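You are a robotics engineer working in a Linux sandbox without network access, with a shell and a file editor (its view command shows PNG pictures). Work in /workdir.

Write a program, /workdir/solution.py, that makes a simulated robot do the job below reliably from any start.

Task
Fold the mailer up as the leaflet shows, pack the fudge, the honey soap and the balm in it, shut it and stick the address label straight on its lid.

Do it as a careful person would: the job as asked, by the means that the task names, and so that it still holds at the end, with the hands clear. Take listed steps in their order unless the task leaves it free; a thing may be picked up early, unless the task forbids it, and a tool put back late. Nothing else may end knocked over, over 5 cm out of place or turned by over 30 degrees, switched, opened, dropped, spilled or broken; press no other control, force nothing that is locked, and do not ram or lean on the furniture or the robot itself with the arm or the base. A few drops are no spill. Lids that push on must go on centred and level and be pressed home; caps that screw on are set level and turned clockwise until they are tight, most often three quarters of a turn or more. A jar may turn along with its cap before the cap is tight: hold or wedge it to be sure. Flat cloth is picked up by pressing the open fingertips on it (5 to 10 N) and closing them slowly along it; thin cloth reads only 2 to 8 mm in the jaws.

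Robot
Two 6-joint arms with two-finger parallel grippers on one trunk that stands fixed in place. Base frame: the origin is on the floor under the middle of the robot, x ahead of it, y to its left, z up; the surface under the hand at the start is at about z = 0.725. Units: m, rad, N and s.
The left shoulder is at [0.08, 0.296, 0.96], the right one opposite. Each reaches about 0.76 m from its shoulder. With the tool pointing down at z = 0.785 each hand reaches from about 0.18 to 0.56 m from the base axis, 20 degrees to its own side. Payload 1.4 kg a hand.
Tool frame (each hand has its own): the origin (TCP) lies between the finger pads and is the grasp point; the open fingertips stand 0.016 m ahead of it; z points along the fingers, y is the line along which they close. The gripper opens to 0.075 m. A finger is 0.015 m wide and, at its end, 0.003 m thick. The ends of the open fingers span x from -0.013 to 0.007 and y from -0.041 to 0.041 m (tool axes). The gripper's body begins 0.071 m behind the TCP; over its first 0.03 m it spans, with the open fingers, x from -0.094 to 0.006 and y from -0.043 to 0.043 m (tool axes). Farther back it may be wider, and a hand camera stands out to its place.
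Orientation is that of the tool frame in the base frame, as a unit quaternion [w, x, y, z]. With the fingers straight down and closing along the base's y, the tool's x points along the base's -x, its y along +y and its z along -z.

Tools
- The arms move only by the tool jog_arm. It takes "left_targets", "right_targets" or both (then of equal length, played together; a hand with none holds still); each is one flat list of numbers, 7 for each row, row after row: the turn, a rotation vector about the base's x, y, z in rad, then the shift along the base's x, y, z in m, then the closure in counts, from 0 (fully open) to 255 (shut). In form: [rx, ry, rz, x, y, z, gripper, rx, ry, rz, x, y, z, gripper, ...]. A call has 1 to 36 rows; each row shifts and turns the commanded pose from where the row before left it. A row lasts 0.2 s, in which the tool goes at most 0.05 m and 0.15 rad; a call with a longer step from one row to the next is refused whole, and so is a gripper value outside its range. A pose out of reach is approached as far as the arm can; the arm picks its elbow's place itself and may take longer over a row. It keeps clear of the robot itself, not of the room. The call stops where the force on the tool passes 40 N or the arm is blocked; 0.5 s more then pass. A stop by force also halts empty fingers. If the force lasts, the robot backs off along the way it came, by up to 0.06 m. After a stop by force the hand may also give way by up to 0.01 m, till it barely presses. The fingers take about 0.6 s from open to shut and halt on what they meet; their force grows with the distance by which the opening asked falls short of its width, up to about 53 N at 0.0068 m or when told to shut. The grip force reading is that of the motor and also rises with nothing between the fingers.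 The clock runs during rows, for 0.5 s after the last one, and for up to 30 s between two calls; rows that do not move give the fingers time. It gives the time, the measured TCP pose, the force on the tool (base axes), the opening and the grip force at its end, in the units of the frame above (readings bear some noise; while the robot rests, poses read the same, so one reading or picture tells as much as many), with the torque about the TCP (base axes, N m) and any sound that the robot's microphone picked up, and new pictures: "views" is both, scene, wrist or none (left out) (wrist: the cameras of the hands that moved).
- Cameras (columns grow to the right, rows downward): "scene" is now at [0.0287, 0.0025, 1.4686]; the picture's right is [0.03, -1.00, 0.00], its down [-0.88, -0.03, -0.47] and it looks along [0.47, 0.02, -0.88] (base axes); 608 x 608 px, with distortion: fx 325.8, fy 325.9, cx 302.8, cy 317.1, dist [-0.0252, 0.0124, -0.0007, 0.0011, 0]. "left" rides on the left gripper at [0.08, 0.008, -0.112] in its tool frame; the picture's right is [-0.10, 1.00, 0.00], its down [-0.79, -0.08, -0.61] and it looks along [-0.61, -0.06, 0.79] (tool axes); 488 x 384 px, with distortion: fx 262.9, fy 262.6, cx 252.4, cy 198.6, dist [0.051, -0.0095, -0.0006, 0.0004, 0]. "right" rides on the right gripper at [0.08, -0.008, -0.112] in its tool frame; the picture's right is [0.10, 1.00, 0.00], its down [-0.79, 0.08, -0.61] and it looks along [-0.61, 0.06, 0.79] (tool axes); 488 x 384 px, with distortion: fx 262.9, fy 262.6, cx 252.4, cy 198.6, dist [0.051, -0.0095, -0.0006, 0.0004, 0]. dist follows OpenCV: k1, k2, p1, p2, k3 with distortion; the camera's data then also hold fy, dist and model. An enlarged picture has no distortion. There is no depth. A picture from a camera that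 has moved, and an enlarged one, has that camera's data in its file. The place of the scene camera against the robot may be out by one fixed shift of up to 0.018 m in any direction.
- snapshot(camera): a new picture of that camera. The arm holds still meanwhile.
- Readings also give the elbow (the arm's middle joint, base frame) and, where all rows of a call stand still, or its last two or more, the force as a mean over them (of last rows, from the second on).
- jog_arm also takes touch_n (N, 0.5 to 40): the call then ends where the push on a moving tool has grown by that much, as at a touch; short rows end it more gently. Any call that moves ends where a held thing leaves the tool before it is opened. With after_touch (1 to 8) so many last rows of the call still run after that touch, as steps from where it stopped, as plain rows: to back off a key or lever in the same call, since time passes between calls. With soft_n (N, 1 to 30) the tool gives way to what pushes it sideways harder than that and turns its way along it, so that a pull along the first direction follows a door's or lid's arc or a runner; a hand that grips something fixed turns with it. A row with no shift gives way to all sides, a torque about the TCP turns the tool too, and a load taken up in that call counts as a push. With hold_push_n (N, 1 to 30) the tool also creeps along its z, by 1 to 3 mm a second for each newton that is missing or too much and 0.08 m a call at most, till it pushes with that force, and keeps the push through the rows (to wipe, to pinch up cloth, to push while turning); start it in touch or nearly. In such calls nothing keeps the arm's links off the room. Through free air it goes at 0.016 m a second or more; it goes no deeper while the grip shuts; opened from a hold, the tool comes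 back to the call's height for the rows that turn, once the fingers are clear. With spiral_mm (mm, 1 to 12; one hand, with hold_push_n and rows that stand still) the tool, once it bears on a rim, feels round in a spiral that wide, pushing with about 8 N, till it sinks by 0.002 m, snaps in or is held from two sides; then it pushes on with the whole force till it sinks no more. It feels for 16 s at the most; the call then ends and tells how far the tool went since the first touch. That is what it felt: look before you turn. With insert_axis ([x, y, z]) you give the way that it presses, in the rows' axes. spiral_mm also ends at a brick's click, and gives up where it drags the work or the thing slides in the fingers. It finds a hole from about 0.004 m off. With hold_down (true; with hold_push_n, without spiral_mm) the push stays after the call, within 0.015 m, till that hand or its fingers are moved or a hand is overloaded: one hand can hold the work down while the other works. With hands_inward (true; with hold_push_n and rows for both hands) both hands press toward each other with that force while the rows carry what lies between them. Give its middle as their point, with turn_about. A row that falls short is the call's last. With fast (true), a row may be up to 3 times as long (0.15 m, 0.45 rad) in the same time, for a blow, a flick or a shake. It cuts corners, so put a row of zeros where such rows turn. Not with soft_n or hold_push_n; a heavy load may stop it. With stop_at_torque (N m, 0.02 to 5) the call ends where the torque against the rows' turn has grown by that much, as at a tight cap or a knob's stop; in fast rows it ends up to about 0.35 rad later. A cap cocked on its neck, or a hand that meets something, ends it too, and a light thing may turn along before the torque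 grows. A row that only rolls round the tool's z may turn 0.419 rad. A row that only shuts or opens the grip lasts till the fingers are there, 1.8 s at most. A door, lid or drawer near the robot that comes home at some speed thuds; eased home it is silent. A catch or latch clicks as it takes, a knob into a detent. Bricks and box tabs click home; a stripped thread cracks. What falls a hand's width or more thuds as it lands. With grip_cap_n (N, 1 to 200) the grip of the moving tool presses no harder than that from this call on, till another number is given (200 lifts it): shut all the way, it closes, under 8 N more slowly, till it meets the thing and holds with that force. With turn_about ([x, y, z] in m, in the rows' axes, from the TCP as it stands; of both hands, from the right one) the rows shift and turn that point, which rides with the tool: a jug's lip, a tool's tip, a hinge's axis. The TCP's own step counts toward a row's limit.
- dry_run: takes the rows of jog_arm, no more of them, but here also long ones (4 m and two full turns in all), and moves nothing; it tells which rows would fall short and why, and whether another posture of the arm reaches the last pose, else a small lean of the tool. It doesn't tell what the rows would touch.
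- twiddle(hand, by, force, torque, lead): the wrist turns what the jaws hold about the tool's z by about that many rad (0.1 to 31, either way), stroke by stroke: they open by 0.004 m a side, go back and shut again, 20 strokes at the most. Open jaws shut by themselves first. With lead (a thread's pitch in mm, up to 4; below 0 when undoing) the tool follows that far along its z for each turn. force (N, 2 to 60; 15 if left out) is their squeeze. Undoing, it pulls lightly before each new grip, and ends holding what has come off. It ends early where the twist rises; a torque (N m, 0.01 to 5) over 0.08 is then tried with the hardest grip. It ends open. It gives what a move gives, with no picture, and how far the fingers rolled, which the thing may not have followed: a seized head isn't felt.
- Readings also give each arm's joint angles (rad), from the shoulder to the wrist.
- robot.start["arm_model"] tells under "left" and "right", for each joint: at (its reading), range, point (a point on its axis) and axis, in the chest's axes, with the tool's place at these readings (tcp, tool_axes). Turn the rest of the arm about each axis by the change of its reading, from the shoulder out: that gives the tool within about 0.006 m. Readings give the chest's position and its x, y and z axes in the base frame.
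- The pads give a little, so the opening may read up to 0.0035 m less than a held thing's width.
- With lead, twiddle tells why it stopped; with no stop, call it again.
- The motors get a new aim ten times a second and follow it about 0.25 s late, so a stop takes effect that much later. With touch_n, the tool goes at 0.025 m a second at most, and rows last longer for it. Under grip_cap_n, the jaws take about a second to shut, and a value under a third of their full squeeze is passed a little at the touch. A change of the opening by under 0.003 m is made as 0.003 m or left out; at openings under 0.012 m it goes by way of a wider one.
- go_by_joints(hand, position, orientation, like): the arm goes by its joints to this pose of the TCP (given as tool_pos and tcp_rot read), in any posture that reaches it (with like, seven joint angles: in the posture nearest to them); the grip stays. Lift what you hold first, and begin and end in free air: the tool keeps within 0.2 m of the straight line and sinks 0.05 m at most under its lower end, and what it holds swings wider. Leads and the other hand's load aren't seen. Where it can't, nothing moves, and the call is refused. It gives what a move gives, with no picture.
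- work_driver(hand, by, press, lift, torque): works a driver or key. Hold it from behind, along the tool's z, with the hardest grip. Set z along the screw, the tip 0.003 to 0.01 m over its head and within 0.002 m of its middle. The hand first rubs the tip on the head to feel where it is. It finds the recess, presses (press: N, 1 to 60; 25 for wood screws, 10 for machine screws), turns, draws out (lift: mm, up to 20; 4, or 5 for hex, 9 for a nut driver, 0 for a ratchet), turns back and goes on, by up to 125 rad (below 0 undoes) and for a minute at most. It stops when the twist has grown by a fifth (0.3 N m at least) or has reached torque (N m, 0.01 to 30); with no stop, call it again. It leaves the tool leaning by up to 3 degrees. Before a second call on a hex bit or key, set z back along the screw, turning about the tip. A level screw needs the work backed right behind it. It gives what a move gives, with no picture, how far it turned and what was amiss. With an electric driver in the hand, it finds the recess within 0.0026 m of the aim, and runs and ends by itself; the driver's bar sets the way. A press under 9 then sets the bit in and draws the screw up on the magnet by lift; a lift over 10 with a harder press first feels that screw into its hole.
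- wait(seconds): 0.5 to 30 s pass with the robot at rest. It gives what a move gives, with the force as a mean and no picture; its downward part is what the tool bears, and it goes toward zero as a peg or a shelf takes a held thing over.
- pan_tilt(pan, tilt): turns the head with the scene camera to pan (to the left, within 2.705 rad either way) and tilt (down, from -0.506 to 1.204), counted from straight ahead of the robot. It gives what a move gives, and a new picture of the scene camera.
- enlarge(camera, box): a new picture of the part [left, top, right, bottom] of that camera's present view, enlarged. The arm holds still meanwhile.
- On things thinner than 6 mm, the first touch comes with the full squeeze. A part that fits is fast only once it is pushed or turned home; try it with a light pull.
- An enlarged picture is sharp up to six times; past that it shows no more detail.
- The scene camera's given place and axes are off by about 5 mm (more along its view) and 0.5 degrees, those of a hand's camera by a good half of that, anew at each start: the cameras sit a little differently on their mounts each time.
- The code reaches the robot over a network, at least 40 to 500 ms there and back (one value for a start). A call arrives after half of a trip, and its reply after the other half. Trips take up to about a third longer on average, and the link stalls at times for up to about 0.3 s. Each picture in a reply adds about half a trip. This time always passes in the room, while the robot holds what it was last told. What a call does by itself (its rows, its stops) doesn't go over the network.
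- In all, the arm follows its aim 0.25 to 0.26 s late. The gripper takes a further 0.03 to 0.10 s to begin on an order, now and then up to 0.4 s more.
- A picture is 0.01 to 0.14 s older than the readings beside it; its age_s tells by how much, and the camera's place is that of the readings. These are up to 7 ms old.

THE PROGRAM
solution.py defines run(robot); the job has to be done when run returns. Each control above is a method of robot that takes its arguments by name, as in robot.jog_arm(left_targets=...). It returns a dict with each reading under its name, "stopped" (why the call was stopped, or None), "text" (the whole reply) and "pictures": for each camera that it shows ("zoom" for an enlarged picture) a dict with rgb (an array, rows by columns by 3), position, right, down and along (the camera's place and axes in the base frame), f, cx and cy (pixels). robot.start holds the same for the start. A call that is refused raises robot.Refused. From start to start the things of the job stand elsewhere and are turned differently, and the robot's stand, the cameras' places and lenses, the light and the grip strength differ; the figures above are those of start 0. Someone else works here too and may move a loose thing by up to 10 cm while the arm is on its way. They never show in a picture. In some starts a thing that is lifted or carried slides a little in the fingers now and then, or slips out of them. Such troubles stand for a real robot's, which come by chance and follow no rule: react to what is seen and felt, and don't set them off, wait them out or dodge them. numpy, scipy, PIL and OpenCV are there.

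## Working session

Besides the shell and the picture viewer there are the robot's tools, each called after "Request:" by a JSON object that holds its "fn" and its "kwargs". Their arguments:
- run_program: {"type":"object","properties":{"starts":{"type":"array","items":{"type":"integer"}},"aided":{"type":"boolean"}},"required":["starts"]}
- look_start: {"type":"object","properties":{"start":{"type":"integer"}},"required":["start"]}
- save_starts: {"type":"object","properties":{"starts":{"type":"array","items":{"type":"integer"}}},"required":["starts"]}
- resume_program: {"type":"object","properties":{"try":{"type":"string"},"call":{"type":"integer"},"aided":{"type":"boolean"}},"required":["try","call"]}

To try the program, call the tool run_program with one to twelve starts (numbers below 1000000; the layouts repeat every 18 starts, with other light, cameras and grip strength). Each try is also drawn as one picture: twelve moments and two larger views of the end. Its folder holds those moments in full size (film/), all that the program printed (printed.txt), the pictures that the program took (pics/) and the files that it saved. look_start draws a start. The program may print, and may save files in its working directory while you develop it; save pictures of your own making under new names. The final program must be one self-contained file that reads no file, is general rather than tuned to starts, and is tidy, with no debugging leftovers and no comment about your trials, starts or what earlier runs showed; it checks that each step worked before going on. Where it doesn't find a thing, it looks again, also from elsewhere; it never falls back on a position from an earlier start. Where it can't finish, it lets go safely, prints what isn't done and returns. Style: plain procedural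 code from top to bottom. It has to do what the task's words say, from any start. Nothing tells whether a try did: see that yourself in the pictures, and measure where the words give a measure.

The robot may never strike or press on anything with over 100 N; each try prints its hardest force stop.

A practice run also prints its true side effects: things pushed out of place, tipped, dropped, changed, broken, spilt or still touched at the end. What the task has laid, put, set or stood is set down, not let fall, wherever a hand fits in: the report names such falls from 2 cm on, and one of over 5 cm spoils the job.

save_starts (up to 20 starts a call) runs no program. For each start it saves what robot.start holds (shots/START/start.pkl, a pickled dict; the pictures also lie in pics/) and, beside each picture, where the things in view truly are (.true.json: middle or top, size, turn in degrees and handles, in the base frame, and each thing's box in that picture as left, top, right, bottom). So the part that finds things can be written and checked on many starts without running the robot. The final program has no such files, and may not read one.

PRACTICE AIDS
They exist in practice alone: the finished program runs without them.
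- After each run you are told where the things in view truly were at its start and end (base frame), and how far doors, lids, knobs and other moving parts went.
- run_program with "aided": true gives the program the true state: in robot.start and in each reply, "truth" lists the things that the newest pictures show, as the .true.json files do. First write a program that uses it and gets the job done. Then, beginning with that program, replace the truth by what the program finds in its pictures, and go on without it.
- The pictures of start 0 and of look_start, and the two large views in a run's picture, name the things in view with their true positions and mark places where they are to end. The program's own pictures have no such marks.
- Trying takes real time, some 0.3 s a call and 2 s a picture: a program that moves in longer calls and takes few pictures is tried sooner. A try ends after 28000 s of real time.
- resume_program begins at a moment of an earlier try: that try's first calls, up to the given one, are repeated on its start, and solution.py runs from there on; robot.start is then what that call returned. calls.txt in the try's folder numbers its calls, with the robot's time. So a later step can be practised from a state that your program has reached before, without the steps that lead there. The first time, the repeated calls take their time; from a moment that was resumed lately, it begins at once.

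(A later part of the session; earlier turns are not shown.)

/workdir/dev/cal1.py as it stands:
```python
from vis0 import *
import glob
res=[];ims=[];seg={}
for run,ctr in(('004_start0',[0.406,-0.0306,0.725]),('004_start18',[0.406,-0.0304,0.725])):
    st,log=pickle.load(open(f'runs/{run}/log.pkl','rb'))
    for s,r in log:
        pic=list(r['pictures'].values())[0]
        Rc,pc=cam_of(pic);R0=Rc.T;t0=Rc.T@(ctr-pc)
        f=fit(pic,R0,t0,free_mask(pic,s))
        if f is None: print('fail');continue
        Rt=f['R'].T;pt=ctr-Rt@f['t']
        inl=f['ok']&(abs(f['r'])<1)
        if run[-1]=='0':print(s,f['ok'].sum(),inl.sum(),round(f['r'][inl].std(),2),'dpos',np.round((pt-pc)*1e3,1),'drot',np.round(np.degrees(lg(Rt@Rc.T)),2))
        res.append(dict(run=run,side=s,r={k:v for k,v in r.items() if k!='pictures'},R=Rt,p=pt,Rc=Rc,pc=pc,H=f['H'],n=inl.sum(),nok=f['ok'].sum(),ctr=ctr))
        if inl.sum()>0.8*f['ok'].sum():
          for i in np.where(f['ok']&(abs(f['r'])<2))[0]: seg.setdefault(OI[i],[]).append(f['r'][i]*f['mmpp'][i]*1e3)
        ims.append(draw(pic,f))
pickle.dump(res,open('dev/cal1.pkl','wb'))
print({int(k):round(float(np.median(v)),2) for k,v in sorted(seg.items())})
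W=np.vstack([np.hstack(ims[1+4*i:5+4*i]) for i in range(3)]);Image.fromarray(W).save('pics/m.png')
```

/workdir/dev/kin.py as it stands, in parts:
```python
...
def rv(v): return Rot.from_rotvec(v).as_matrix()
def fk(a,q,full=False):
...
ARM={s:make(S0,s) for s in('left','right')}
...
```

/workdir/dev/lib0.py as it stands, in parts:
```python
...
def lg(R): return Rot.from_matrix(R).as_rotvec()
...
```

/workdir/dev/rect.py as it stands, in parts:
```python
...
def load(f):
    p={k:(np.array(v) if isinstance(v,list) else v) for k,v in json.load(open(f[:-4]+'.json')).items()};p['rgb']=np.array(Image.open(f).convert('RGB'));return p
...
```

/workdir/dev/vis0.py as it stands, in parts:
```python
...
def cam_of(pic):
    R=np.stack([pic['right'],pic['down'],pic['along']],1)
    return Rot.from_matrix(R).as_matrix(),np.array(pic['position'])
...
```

```bash
cd /workdir; echo $PYTHONPATH; python3 dev/cal1.py
```

```text
scene 546 541 0.36 dpos [-6.9  2.7 -9.9] drot [ 0.07  0.28 -0.11]
left 295 283 0.34 dpos [11.9 15.8  2. ] drot [ 2.1   1.8  -2.28]
left 261 257 0.31 dpos [13.3 16.2  2.4] drot [ 2.17  2.05 -2.09]
left 200 200 0.31 dpos [13.3 16.5  3.6] drot [ 3.12  2.5  -2.09]
left 236 235 0.28 dpos [15.2  6.7  4.3] drot [ 2.38  2.56 -1.72]
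left 216 216 0.28 dpos [15.6  6.7  0. ] drot [ 2.65  1.91 -1.94]
left 180 179 0.26 dpos [13.2  5.9 -0.3] drot [ 2.46  1.41 -2.15]
left 178 178 0.26 dpos [19.3  3.9  1.7] drot [ 2.56  2.85 -1.6 ]
left 251 251 0.25 dpos [18.5  1.8 -1.5] drot [ 3.22  2.84 -1.8 ]
left 334 331 0.27 dpos [14.8  6.6 -0.5] drot [ 2.35  2.48 -2.12]
left 154 152 0.21 dpos [15.5  8.1 -1.6] drot [ 2.87  1.95 -2.38]
left 316 312 0.32 dpos [17.   6.5 -0. ] drot [ 3.55  2.14 -2.2 ]
left 253 253 0.19 dpos [17.6 -1.3 -3.1] drot [ 4.1   2.2  -2.13]
left 285 266 0.24 dpos [17.6 13.6  4.5] drot [ 4.82  1.81 -1.8 ]
left 266 261 0.33 dpos [17.1  6.4  9. ] drot [ 4.28  2.5  -1.09]
left 306 303 0.36 dpos [ 5.8 13.8 -4.3] drot [ 3.78  2.16 -2.07]
left 188 177 0.37 dpos [ 2.3 10.2 -2.8] drot [ 2.94  2.7  -2.  ]
left 264 255 0.35 dpos [ 2.1  9.6 -4.2] drot [ 3.14  2.49 -1.87]
left 243 238 0.31 dpos [ 2.9  2.9 -0.1] drot [ 1.65  2.12 -1.95]
left 233 227 0.39 dpos [ 4.8 12.2 -6.9] drot [ 3.6   1.97 -2.34]
left 284 253 0.3 dpos [ 1.6  9.4 -2.2] drot [ 1.78  2.17 -2.14]
left 158 146 0.36 dpos [-1.2  1.4 -7.5] drot [ 2.54  2.23 -2.44]
left 291 282 0.34 dpos [  2.6   5.1 -11.1] drot [ 3.67  1.66 -2.4 ]
left 269 244 0.27 dpos [ 5.7  7.1 -4.9] drot [ 1.12  1.52 -1.86]
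left 261 242 0.36 dpos [ 7.3 12.5  1.3] drot [ 0.5   1.89 -1.75]
right 319 318 0.37 dpos [-0.7 -3.2  1.5] drot [ 0.51  0.81 -1.49]
right 142 139 0.28 dpos [ 2.  -7.1  1.1] drot [ 0.11  1.2  -1.45]
right 151 150 0.35 dpos [-0.9 -7.4 -1.7] drot [-0.55  0.52 -1.57]
right 247 247 0.29 dpos [-1.  -7.8 -0.5] drot [ 0.02  1.29 -1.41]
right 307 307 0.29 dpos [  1.9 -10.5  -1.3] drot [ 0.15  1.15 -1.7 ]
right 237 231 0.27 dpos [ 6.5 -4.9 -1.5] drot [-0.75  0.91 -1.26]
right 212 211 0.34 dpos [ 4.6 -5.5 -0.4] drot [-1.01  1.2  -1.09]
right 207 192 0.37 dpos [ 4.4 -6.1  1.6] drot [-0.35  1.08 -1.36]
right 182 182 0.3 dpos [ 7.2 -3.3  3.4] drot [ 0.22  0.87 -1.73]
right 236 234 0.4 dpos [ 8.3 -1.9  0.5] drot [-0.67  1.12 -1.42]
right 239 239 0.33 dpos [ 9.4 -1.1 -0.6] drot [-1.12  1.37 -1.49]
right 214 209 0.34 dpos [ 8.2 -3.2 -0.3] drot [-0.96  1.45 -1.45]
right 284 277 0.39 dpos [ 7.3 -4.6 -2.3] drot [-0.91  0.96 -1.24]
right 174 173 0.3 dpos [ 8.2 -4.1 -0.1] drot [-0.43  1.02 -1.58]
right 290 281 0.42 dpos [ 8.  -2.5 -1.2] drot [-0.52  0.8  -1.44]
right 312 277 0.29 dpos [ 5.5 -5.  -2.8] drot [-0.82  1.08 -1.01]
right 152 150 0.29 dpos [ 7.5  0.4 -0.3] drot [-0.96  1.   -1.67]
right 250 238 0.34 dpos [ 6.2 -3.1  2.7] drot [-0.44  1.24 -1.36]
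right 235 227 0.28 dpos [ 5.4 -5.2  5. ] drot [-0.13  1.74 -0.73]
right 348 330 0.4 dpos [ 3.6 -4.7  2.7] drot [-0.06  1.52 -1.11]
right 353 353 0.3 dpos [ 5.  -8.1  3.3] drot [ 0.8   0.96 -1.34]
right 310 293 0.36 dpos [ 5.3 -5.4  4.4] drot [ 0.51  0.93 -1.81]
right 280 269 0.29 dpos [ 3.3 -2.4  4.8] drot [ 0.98  1.32 -0.7 ]
right 272 248 0.33 dpos [ 5.  -5.4  1.5] drot [ 0.08  1.43 -0.91]
{0: 0.25, 1: -0.43, 2: -0.68, 3: 0.11, 4: 0.15, 5: -0.1, 6: -0.03, 7: -0.05, 8: -0.11, 9: -0.17, 10: 0.18, 11: 0.13, 12: -0.23, 13: 0.18, 14: 0.05, 15: 0.31, 16: 0.16, 17: 0.17, 18: 0.36, 19: 0.18, 20: -0.33, 21: -0.04, 22: -0.56, 23: 0.05, 24: -0.12, 25: -0.13, 26: -0.34, 27: 0.07, 28: -0.03, 29: 0.42, 30: 0.51, 31: 0.15, 32: -0.02, 33: -0.16, 34: 0.5, 35: 0.7}
```

```bash
cd /workdir; cat > dev/cal2.py <<'EOF'
from vis0 import *
from kin import ARM,fk
from scipy.optimize import least_squares
res=pickle.load(open('dev/cal1.pkl','rb'))
def grav(a,q):
    p,R,J,P=fk(a,q,True);A=J[3:].T
    cs=[(1,1.47,0.5*(P[1]+P[2])),(2,0.98,0.5*(P[2]+P[3])),(3,0.47,0.5*(P[3]+P[4])),(4,0.40,P[5]),(5,0.55,p+R@[-0.044,0,-0.1]),(5,0.06,p+R@[0.06,0,-0.11])]
    return np.array([sum(m*np.cross(c-P[i],[0,0,-9.81])@A[i] for k,m,c in cs if k>=i) for i in range(6)])
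def camtool(d):
    a=ARM[d['side']];q=np.array(d['r'][d['side']+'_joint angles'])[[0,1,3,4,5,6]];p,R=fk(a,q)
    return q,R.T@d['Rc'],R.T@(d['pc']-p),grav(a,q)
def predict(d,x,mode):
    a=ARM[d['side']];q,Rc,pc,tau=d['k']
    dq=x[:6].copy()
    if mode>=1:dq+=x[12:18]*tau
    if mode>=2:dq+=x[18:24]*np.tanh(tau/0.05)
    if mode>=3:dq+=x[24:30]*d['dir']
    p,R=fk(a,q+dq)
    return R@rv(x[6:9])@Rc,p+R@(pc+x[9:12]),p,R
for run in('004_start0','004_start18'):
  for side in('left','right'):
    D=[d for d in res if d['run']==run and d['side']==side]
    prev=ARM[side]['at']
    for d in D: d['k']=camtool(d);d['dir']=np.sign(d['k'][0]-prev);prev=d['k'][0]
    D=[d for d in D if d['n']>0.8*d['nok']]
    for mode in(0,1,2,3):
        def errs(x):
            out=[]
            for d in D:
                R,p,pt,_=predict(d,x,mode)
                # blank->camera predicted vs fitted
                R1=R.T;t1=R.T@(d['ctr']-p);R0=d['R'].T;t0=R0@(d['ctr']-d['p'])
                dR=R1@R0.T;e=np.r_[lg(dR),t1-dR@t0]
                C=np.linalg.inv(d['H'])*2.0+np.diag([1e-3]*3+[3e-4]*3)**2
                ptrue=d['p']+d['R']@R.T@(pt-p)
                out.append((np.linalg.solve(np.linalg.cholesky(C),e),ptrue-pt,lg(d['R']@R.T)))
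            return out
        pri=np.r_[[0.05]*6,[0.01]*3,[0.004]*3,[0.02]*6,[0.02]*6,[0.01]*6]
        s=least_squares(lambda x:np.r_[np.concatenate([e[0] for e in errs(x)]),x/pri],np.zeros(30),x_scale=pri,loss='soft_l1')
        E=errs(s.x);x=s.x
        print(run,side,mode,len(D),'cost',round(s.cost),'tcp rms mm',np.round(np.std([e[1] for e in E],0)*1e3,2),'deg',np.round(np.degrees(np.std([e[2] for e in E],0)),2))
        if mode>=2:print('    off',np.round(np.degrees(x[:6]),2),'he',np.round(np.degrees(x[6:9]),2),np.round(x[9:12]*1e3,1),'\n    flex deg/Nm',np.round(np.degrees(x[12:18]),2),'lash',np.round(np.degrees(x[18:24]),2),'dir',np.round(np.degrees(x[24:]),2))
    print(np.round(np.min([d['k'][3] for d in D],0),2),np.round(np.max([d['k'][3] for d in D],0),2))
EOF
time python3 dev/cal2.py
```

```text
Traceback (most recent call last):
  File "/workdir/dev/cal2.py", line 24, in <module>
    for d in D: d['k']=camtool(d);d['dir']=np.sign(d['k'][0]-prev);prev=d['k'][0]
                       ~~~~~~~^^^
  File "/workdir/dev/cal2.py", line 10, in camtool
    a=ARM[d['side']];q=np.array(d['r'][d['side']+'_joint angles'])[[0,1,3,4,5,6]];p,R=fk(a,q)
                                ~~~~~~^^^^^^^^^^^^^^^^^^^^^^^^^^^
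KeyError: 'left_joint angles'

real	0m0.337s
user	0m0.462s
sys	0m0.049s
```

```bash
cd /workdir; python3 - <<'EOF'
import sys;sys.path.insert(0,'dev')
from vis0 import *
st,log=pickle.load(open('runs/004_start0/log.pkl','rb'))
print(log[1][1].keys(),log[1][1]['text']);print(log[0][1].keys())
from kin import ARM,fk
for s in ('left','right'):
  for n in (0,1,5):
    st=pickle.load(open(f'shots/{n}/start.pkl','rb'))
    Rc,pc=cam_of(st['pictures'][s]);m=st['arm_model'][s];R=Rot.from_matrix(np.array(m['tool_axes']).T).as_matrix();p=np.array(m['tcp'])+st['chest position']
    print(s,R.T@(pc-p),lg(R.T@Rc))
EOF
```

```text
dict_keys(['stopped', 'text', 'taken', 'pictures']) taken
dict_keys(['stopped', 'text', '2.52 times; it has an f, cx and cy of its own', 'pictures'])
left [ 0.0797  0.0072 -0.111 ] [-0.4943 -0.5486  1.6018]
left [ 0.0799  0.0072 -0.1109] [-0.4954 -0.5471  1.6021]
left [ 0.0798  0.007  -0.1111] [-0.4947 -0.548   1.6022]
right [ 0.0803 -0.0072 -0.1121] [-0.5318 -0.4847  1.416 ]
right [ 0.0802 -0.0072 -0.1117] [-0.5324 -0.4833  1.416 ]
right [ 0.0808 -0.0075 -0.1121] [-0.5318 -0.4843  1.4156]
```

```bash
cd /workdir; python3 - <<'EOF'
s=open('dev/cal2.py').read()
s=s.replace("""    a=ARM[d['side']];q=np.array(d['r'][d['side']+'_joint angles'])[[0,1,3,4,5,6]];p,R=fk(a,q)
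""","""    a=ARM[d['side']];pc,Rc=CT[d['side']];R=d['Rc']@rv(Rc).T;p=d['pc']-R@pc;q,e1,e2=ik(a,p,R);assert e1<1e-3;p,R=fk(a,q)
""").replace("from kin import ARM,fk","from kin import ARM,fk,ik\nCT={'left':([0.0798,0.0071,-0.111],[-0.4948,-0.5479,1.602]),'right':([0.0804,-0.0073,-0.112],[-0.532,-0.4841,1.4159])}")
open('dev/cal2.py','w').write(s)
EOF
time python3 dev/cal2.py
```

```text
004_start0 left 0 24 cost 389 tcp rms mm [2.07 3.12 2.  ] deg [0.39 0.48 0.29]
004_start0 left 1 24 cost 263 tcp rms mm [1.08 2.5  1.5 ] deg [0.49 0.3  0.27]
004_start0 left 2 24 cost 241 tcp rms mm [1.01 2.35 1.55] deg [0.52 0.27 0.24]
    off [-1.49  2.41 -2.89  3.94 -0.27 -3.73] he [-0.54  0.11 -0.02] [1.9 3.4 2.5] 
    flex deg/Nm [ 0.   -0.09  0.09  1.16 -3.19 -0.01] lash [-0.    0.31 -0.34  0.09  0.61  0.1 ] dir [0. 0. 0. 0. 0. 0.]
004_start0 left 3 24 cost 233 tcp rms mm [1.05 2.31 1.51] deg [0.51 0.26 0.24]
    off [-1.46  2.37 -2.76  3.95 -0.21 -3.74] he [-0.46  0.08 -0.02] [1.8 3.5 2.6] 
    flex deg/Nm [ 0.   -0.08  0.06  1.16 -3.02  0.03] lash [-0.    0.3  -0.33  0.07  0.5   0.22] dir [-0.02 -0.03 -0.04 -0.04 -0.1  -0.07]
[ 0.    6.78  3.3  -0.4  -0.37 -0.05] [ 0.   12.33  5.08  0.81  0.37  0.04]
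004_start0 right 0 24 cost 220 tcp rms mm [1.27 1.35 1.49] deg [0.3  0.28 0.19]
004_start0 right 1 24 cost 198 tcp rms mm [0.97 1.3  1.46] deg [0.28 0.26 0.19]
004_start0 right 2 24 cost 187 tcp rms mm [0.93 1.28 1.42] deg [0.25 0.28 0.18]
    off [-1.34  0.05 -0.46  1.04 -0.9   0.01] he [ 0.09  0.01 -0.02] [ 0.6  0.4 -0.3] 
    flex deg/Nm [-0.    0.04 -0.    0.47 -1.24 -0.13] lash [-0.    0.01 -0.07  0.18  0.37 -0.03] dir [0. 0. 0. 0. 0. 0.]
004_start0 right 3 24 cost 136 tcp rms mm [0.93 1.15 1.07] deg [0.23 0.26 0.17]
    off [-1.26 -0.14 -0.26  1.24 -0.74  0.13] he [ 0.06 -0.07  0.  ] [ 0.7  0.  -0.3] 
    flex deg/Nm [-0.    0.07 -0.1   0.52 -1.16 -0.05] lash [ 0.   -0.02 -0.04  0.11  0.25  0.11] dir [-0.03 -0.18 -0.02 -0.11 -0.05 -0.06]
[ 0.    3.78  3.01 -0.46 -0.41 -0.04] [ 0.   12.35  4.98  0.84  0.42  0.04]
004_start18 left 0 24 cost 391 tcp rms mm [2.06 3.23 2.03] deg [0.4  0.5  0.27]
004_start18 left 1 24 cost 253 tcp rms mm [0.98 2.59 1.41] deg [0.5  0.31 0.24]
004_start18 left 2 24 cost 235 tcp rms mm [0.96 2.52 1.41] deg [0.52 0.29 0.22]
    off [-1.51  2.46 -3.26  3.85 -0.36 -3.93] he [-0.21  0.01  0.05] [-3.3  0.8 -1.7] 
    flex deg/Nm [-0.   -0.08  0.15  1.29 -3.02 -0.06] lash [-0.    0.31 -0.36  0.03  0.55  0.07] dir [0. 0. 0. 0. 0. 0.]
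004_start18 left 3 24 cost 229 tcp rms mm [0.97 2.54 1.42] deg [0.51 0.27 0.21]
    off [-1.48  2.43 -3.23  3.87 -0.3  -3.95] he [-0.15  0.01  0.05] [-3.4  0.9 -1.6] 
    flex deg/Nm [ 0.   -0.08  0.15  1.29 -2.93 -0.  ] lash [ 0.    0.31 -0.36  0.02  0.5   0.19] dir [-0.   -0.01 -0.01 -0.02 -0.05 -0.11]
[ 0.    6.78  3.24 -0.42 -0.37 -0.05] [ 0.   12.25  5.07  0.81  0.37  0.04]
004_start18 right 0 24 cost 226 tcp rms mm [1.19 1.23 1.48] deg [0.29 0.28 0.19]
004_start18 right 1 24 cost 205 tcp rms mm [0.96 1.18 1.58] deg [0.28 0.26 0.19]
004_start18 right 2 24 cost 196 tcp rms mm [0.96 1.17 1.52] deg [0.26 0.31 0.19]
    off [-1.26 -0.02 -0.36  1.17 -0.81 -0.07] he [ 0.14 -0.19  0.11] [-0.3 -3.  -0. ] 
    flex deg/Nm [-0.    0.04 -0.04  0.58 -0.95 -0.14] lash [ 0.   -0.   -0.06  0.17  0.32  0.25] dir [0. 0. 0. 0. 0. 0.]
004_start18 right 3 24 cost 145 tcp rms mm [0.92 1.07 1.14] deg [0.22 0.28 0.17]
    off [-1.18 -0.33 -0.06  1.32 -0.64  0.05] he [ 0.14 -0.29  0.12] [-0.3 -3.3 -0.4] 
    flex deg/Nm [ 0.    0.1  -0.16  0.63 -0.98 -0.06] lash [ 0.   -0.05 -0.01  0.09  0.22  0.24] dir [-0.03 -0.18  0.01 -0.09 -0.06 -0.09]
[ 0.    3.74  3.02 -0.46 -0.41 -0.04] [ 0.   12.35  4.99  0.84  0.42  0.04]
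real	0m26.366s
user	0m26.517s
sys	0m0.044s
```

```bash
cd /workdir; cat > dev/cal3.py <<'EOF'
exec(open('dev/cal2.py').read().split('def predict')[0])
def predict(d,x):
    a=ARM[d['side']];q,Rc,pc,tau=d['k']
    dq=x[:6]+x[12:18]*tau+x[18:24]*np.tanh(tau/0.05)+x[24:30]*d['dir']+x[30:36]*(q-a['at'])+x[42:48]*np.sin(q)+x[48:54]*np.cos(q)+x[54:60]*np.sin(2*q)+x[60:66]*np.cos(2*q)
    b=dict(a);b['ax']=np.array([rv(x[66+3*i:69+3*i])@a['ax'][i] for i in range(6)]);b['pt']=a['pt']+x[84:102].reshape(6,3)
    p,R=fk(b,q+dq)
    B=rv(x[36:39]);p=B@(p-a['pt'][0])+a['pt'][0]+x[39:42];R=B@R
    return R@rv(x[6:9])@Rc,p+R@(pc+x[9:12]),p,R
G_={'base':(0,12,np.r_[[0.05]*6,[0.01]*3,[0.004]*3]),'flex':(12,18,0.03),'lash':(18,24,0.02),'dir':(24,30,0.01),'gain':(30,36,0.03),'mount':(36,42,0.02),'sin1':(42,54,0.02),'sin2':(54,66,0.02),'axes':(66,84,0.02),'pts':(84,102,0.003)}
for run in('004_start0',):
  for side in('left','right'):
    D=[d for d in res if d['run']==run and d['side']==side]
    prev=ARM[side]['at']
    for d in D: d['k']=camtool(d);d['dir']=np.sign(d['k'][0]-prev);prev=d['k'][0];d['L']=np.linalg.inv(np.linalg.cholesky(np.linalg.inv(d['H'])*2.0+np.diag([1e-3]*3+[3e-4]*3)**2))
    for mode in(['gain'],['mount'],['sin1'],['axes'],['pts'],['gain','flex','lash','dir'],['mount','flex','lash','dir'],['mount','gain','flex','lash','dir']):
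        pri=np.zeros(102)
        for m in ['base']+mode: a_,b_,v=G_[m];pri[a_:b_]=v
        act=pri>0
        def full(y): x=np.zeros(102);x[act]=y*pri[act];return x
        def errs(x):
            out=[]
            for d in D:
                R,p,pt,_=predict(d,x)
                R1=R.T;t1=R.T@(d['ctr']-p);R0=d['R'].T;t0=R0@(d['ctr']-d['p'])
                dR=R1@R0.T;e=np.r_[lg(dR),t1-dR@t0]
                ptrue=d['p']+d['R']@R.T@(pt-p)
                out.append((d['L']@e,ptrue-pt,lg(d['R']@R.T)))
            return out
        s=least_squares(lambda y:np.r_[np.concatenate([e[0] for e in errs(full(y))]),y],np.zeros(act.sum()),loss='soft_l1',max_nfev=12)
        x=full(s.x);E=errs(x)
        print(side,mode,'cost',round(s.cost),'tcp rms mm',np.round(np.std([e[1] for e in E],0)*1e3,2),'deg',np.round(np.degrees(np.std([e[2] for e in E],0)),2))
        if len(mode)>3:
            for m in ['base']+mode: print('     ',m,np.round(np.degrees(x[G_[m][0]:G_[m][1]]),2))
EOF
time python3 dev/cal3.py
```

```text
left ['gain'] cost 267 tcp rms mm [1.43 2.17 1.45] deg [0.5  0.31 0.29]
left ['mount'] cost 116 tcp rms mm [0.87 1.06 0.71] deg [0.3  0.27 0.12]
left ['sin1'] cost 231 tcp rms mm [1.3  1.95 1.4 ] deg [0.48 0.31 0.27]
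left ['axes'] cost 257 tcp rms mm [1.56 2.86 1.39] deg [0.3  0.32 0.1 ]
left ['pts'] cost 244 tcp rms mm [1.24 1.78 1.21] deg [0.32 0.4  0.31]
left ['gain', 'flex', 'lash', 'dir'] cost 252 tcp rms mm [1.21 2.03 1.57] deg [0.51 0.28 0.28]
      base [-0.91  1.21 -1.22  3.73  0.   -3.52 -0.33  0.11  0.01  0.05  0.17  0.05]
      gain [-0.86 -0.81 -0.05 -0.35  0.42 -0.02]
      flex [ 0.    0.08 -0.27  0.37 -0.18 -0.01]
      lash [-0.    0.19 -0.2   0.1  -0.01 -0.11]
      dir [-0.01 -0.15 -0.08 -0.1  -0.14 -0.04]
left ['mount', 'flex', 'lash', 'dir'] cost 153 tcp rms mm [0.83 1.03 0.89] deg [0.32 0.2  0.16]
      base [ 0.02  0.6   0.31  2.09 -0.51 -2.16 -0.24  0.09 -0.04  0.11  0.17  0.04]
      mount [ 0.42 -0.35 -0.    0.92  0.14  0.18]
      flex [ 0.   -0.03  0.14  0.   -0.01 -0.01]
      lash [ 0.    0.1   0.05  0.09 -0.   -0.07]
      dir [-0.06 -0.03 -0.04 -0.05 -0.05 -0.01]
left ['mount', 'gain', 'flex', 'lash', 'dir'] cost 97 tcp rms mm [0.69 1.   0.82] deg [0.31 0.17 0.15]
      base [ 0.11  0.68  0.23  2.19 -0.54 -2.21 -0.23  0.06 -0.04  0.11  0.18  0.04]
      mount [ 0.46 -0.39 -0.02  0.86  0.1   0.12]
      gain [-0.3  -0.13 -0.29 -0.2  -0.06  0.01]
      flex [ 0.   -0.05  0.12  0.12  0.   -0.01]
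      lash [ 0.    0.11  0.04  0.11 -0.01 -0.09]
      dir [-0.04 -0.04 -0.04 -0.05 -0.09 -0.02]
right ['gain'] cost 188 tcp rms mm [1.09 1.09 1.4 ] deg [0.26 0.26 0.19]
right ['mount'] cost 95 tcp rms mm [0.92 0.95 0.75] deg [0.22 0.25 0.14]
right ['sin1'] cost 167 tcp rms mm [1.05 1.06 1.35] deg [0.25 0.26 0.18]
right ['axes'] cost 128 tcp rms mm [1.02 1.09 0.6 ] deg [0.2  0.26 0.13]
right ['pts'] cost 150 tcp rms mm [0.93 0.84 1.27] deg [0.32 0.26 0.19]
right ['gain', 'flex', 'lash', 'dir'] cost 124 tcp rms mm [0.89 1.04 1.01] deg [0.23 0.26 0.19]
      base [-1.03 -0.43 -1.07  1.3  -0.73  0.18  0.06 -0.07  0.01  0.05 -0.   -0.05]
      gain [-0.19 -0.11  0.29 -0.12  0.48 -0.05]
      flex [-0.    0.12  0.06  0.28 -0.04 -0.02]
      lash [-0.   -0.07 -0.17  0.08  0.22 -0.12]
      dir [-0.03 -0.18 -0.02 -0.1  -0.06 -0.04]
right ['mount', 'flex', 'lash', 'dir'] cost 69 tcp rms mm [0.77 0.78 0.58] deg [0.2  0.22 0.13]
      base [-0.66  0.05  0.26  0.59 -1.17  0.63 -0.05 -0.03  0.02  0.02  0.   -0.06]
      mount [-0.35 -0.63 -0.11  0.27 -0.05  0.03]
      flex [-0.    0.03  0.01  0.33 -0.1  -0.  ]
      lash [ 0.    0.01  0.04  0.14  0.12 -0.02]
      dir [-0.02 -0.08 -0.04 -0.05 -0.03 -0.04]
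right ['mount', 'gain', 'flex', 'lash', 'dir'] cost 64 tcp rms mm [0.79 0.79 0.57] deg [0.2  0.22 0.12]
      base [-0.68 -0.11  0.26  0.62 -1.21  0.73 -0.08 -0.01  0.03  0.02  0.   -0.08]
      mount [-0.28 -0.81 -0.11  0.34 -0.05 -0.06]
      gain [ 0.09  0.   -0.02 -0.18  0.08 -0.02]
      flex [ 0.    0.04  0.06  0.18  0.1  -0.  ]
      lash [-0.   -0.02  0.04  0.12  0.14 -0.01]
      dir [-0.02 -0.06 -0.04 -0.03 -0.03 -0.05]
real	0m24.570s
user	0m26.522s
sys	0m0.048s
```

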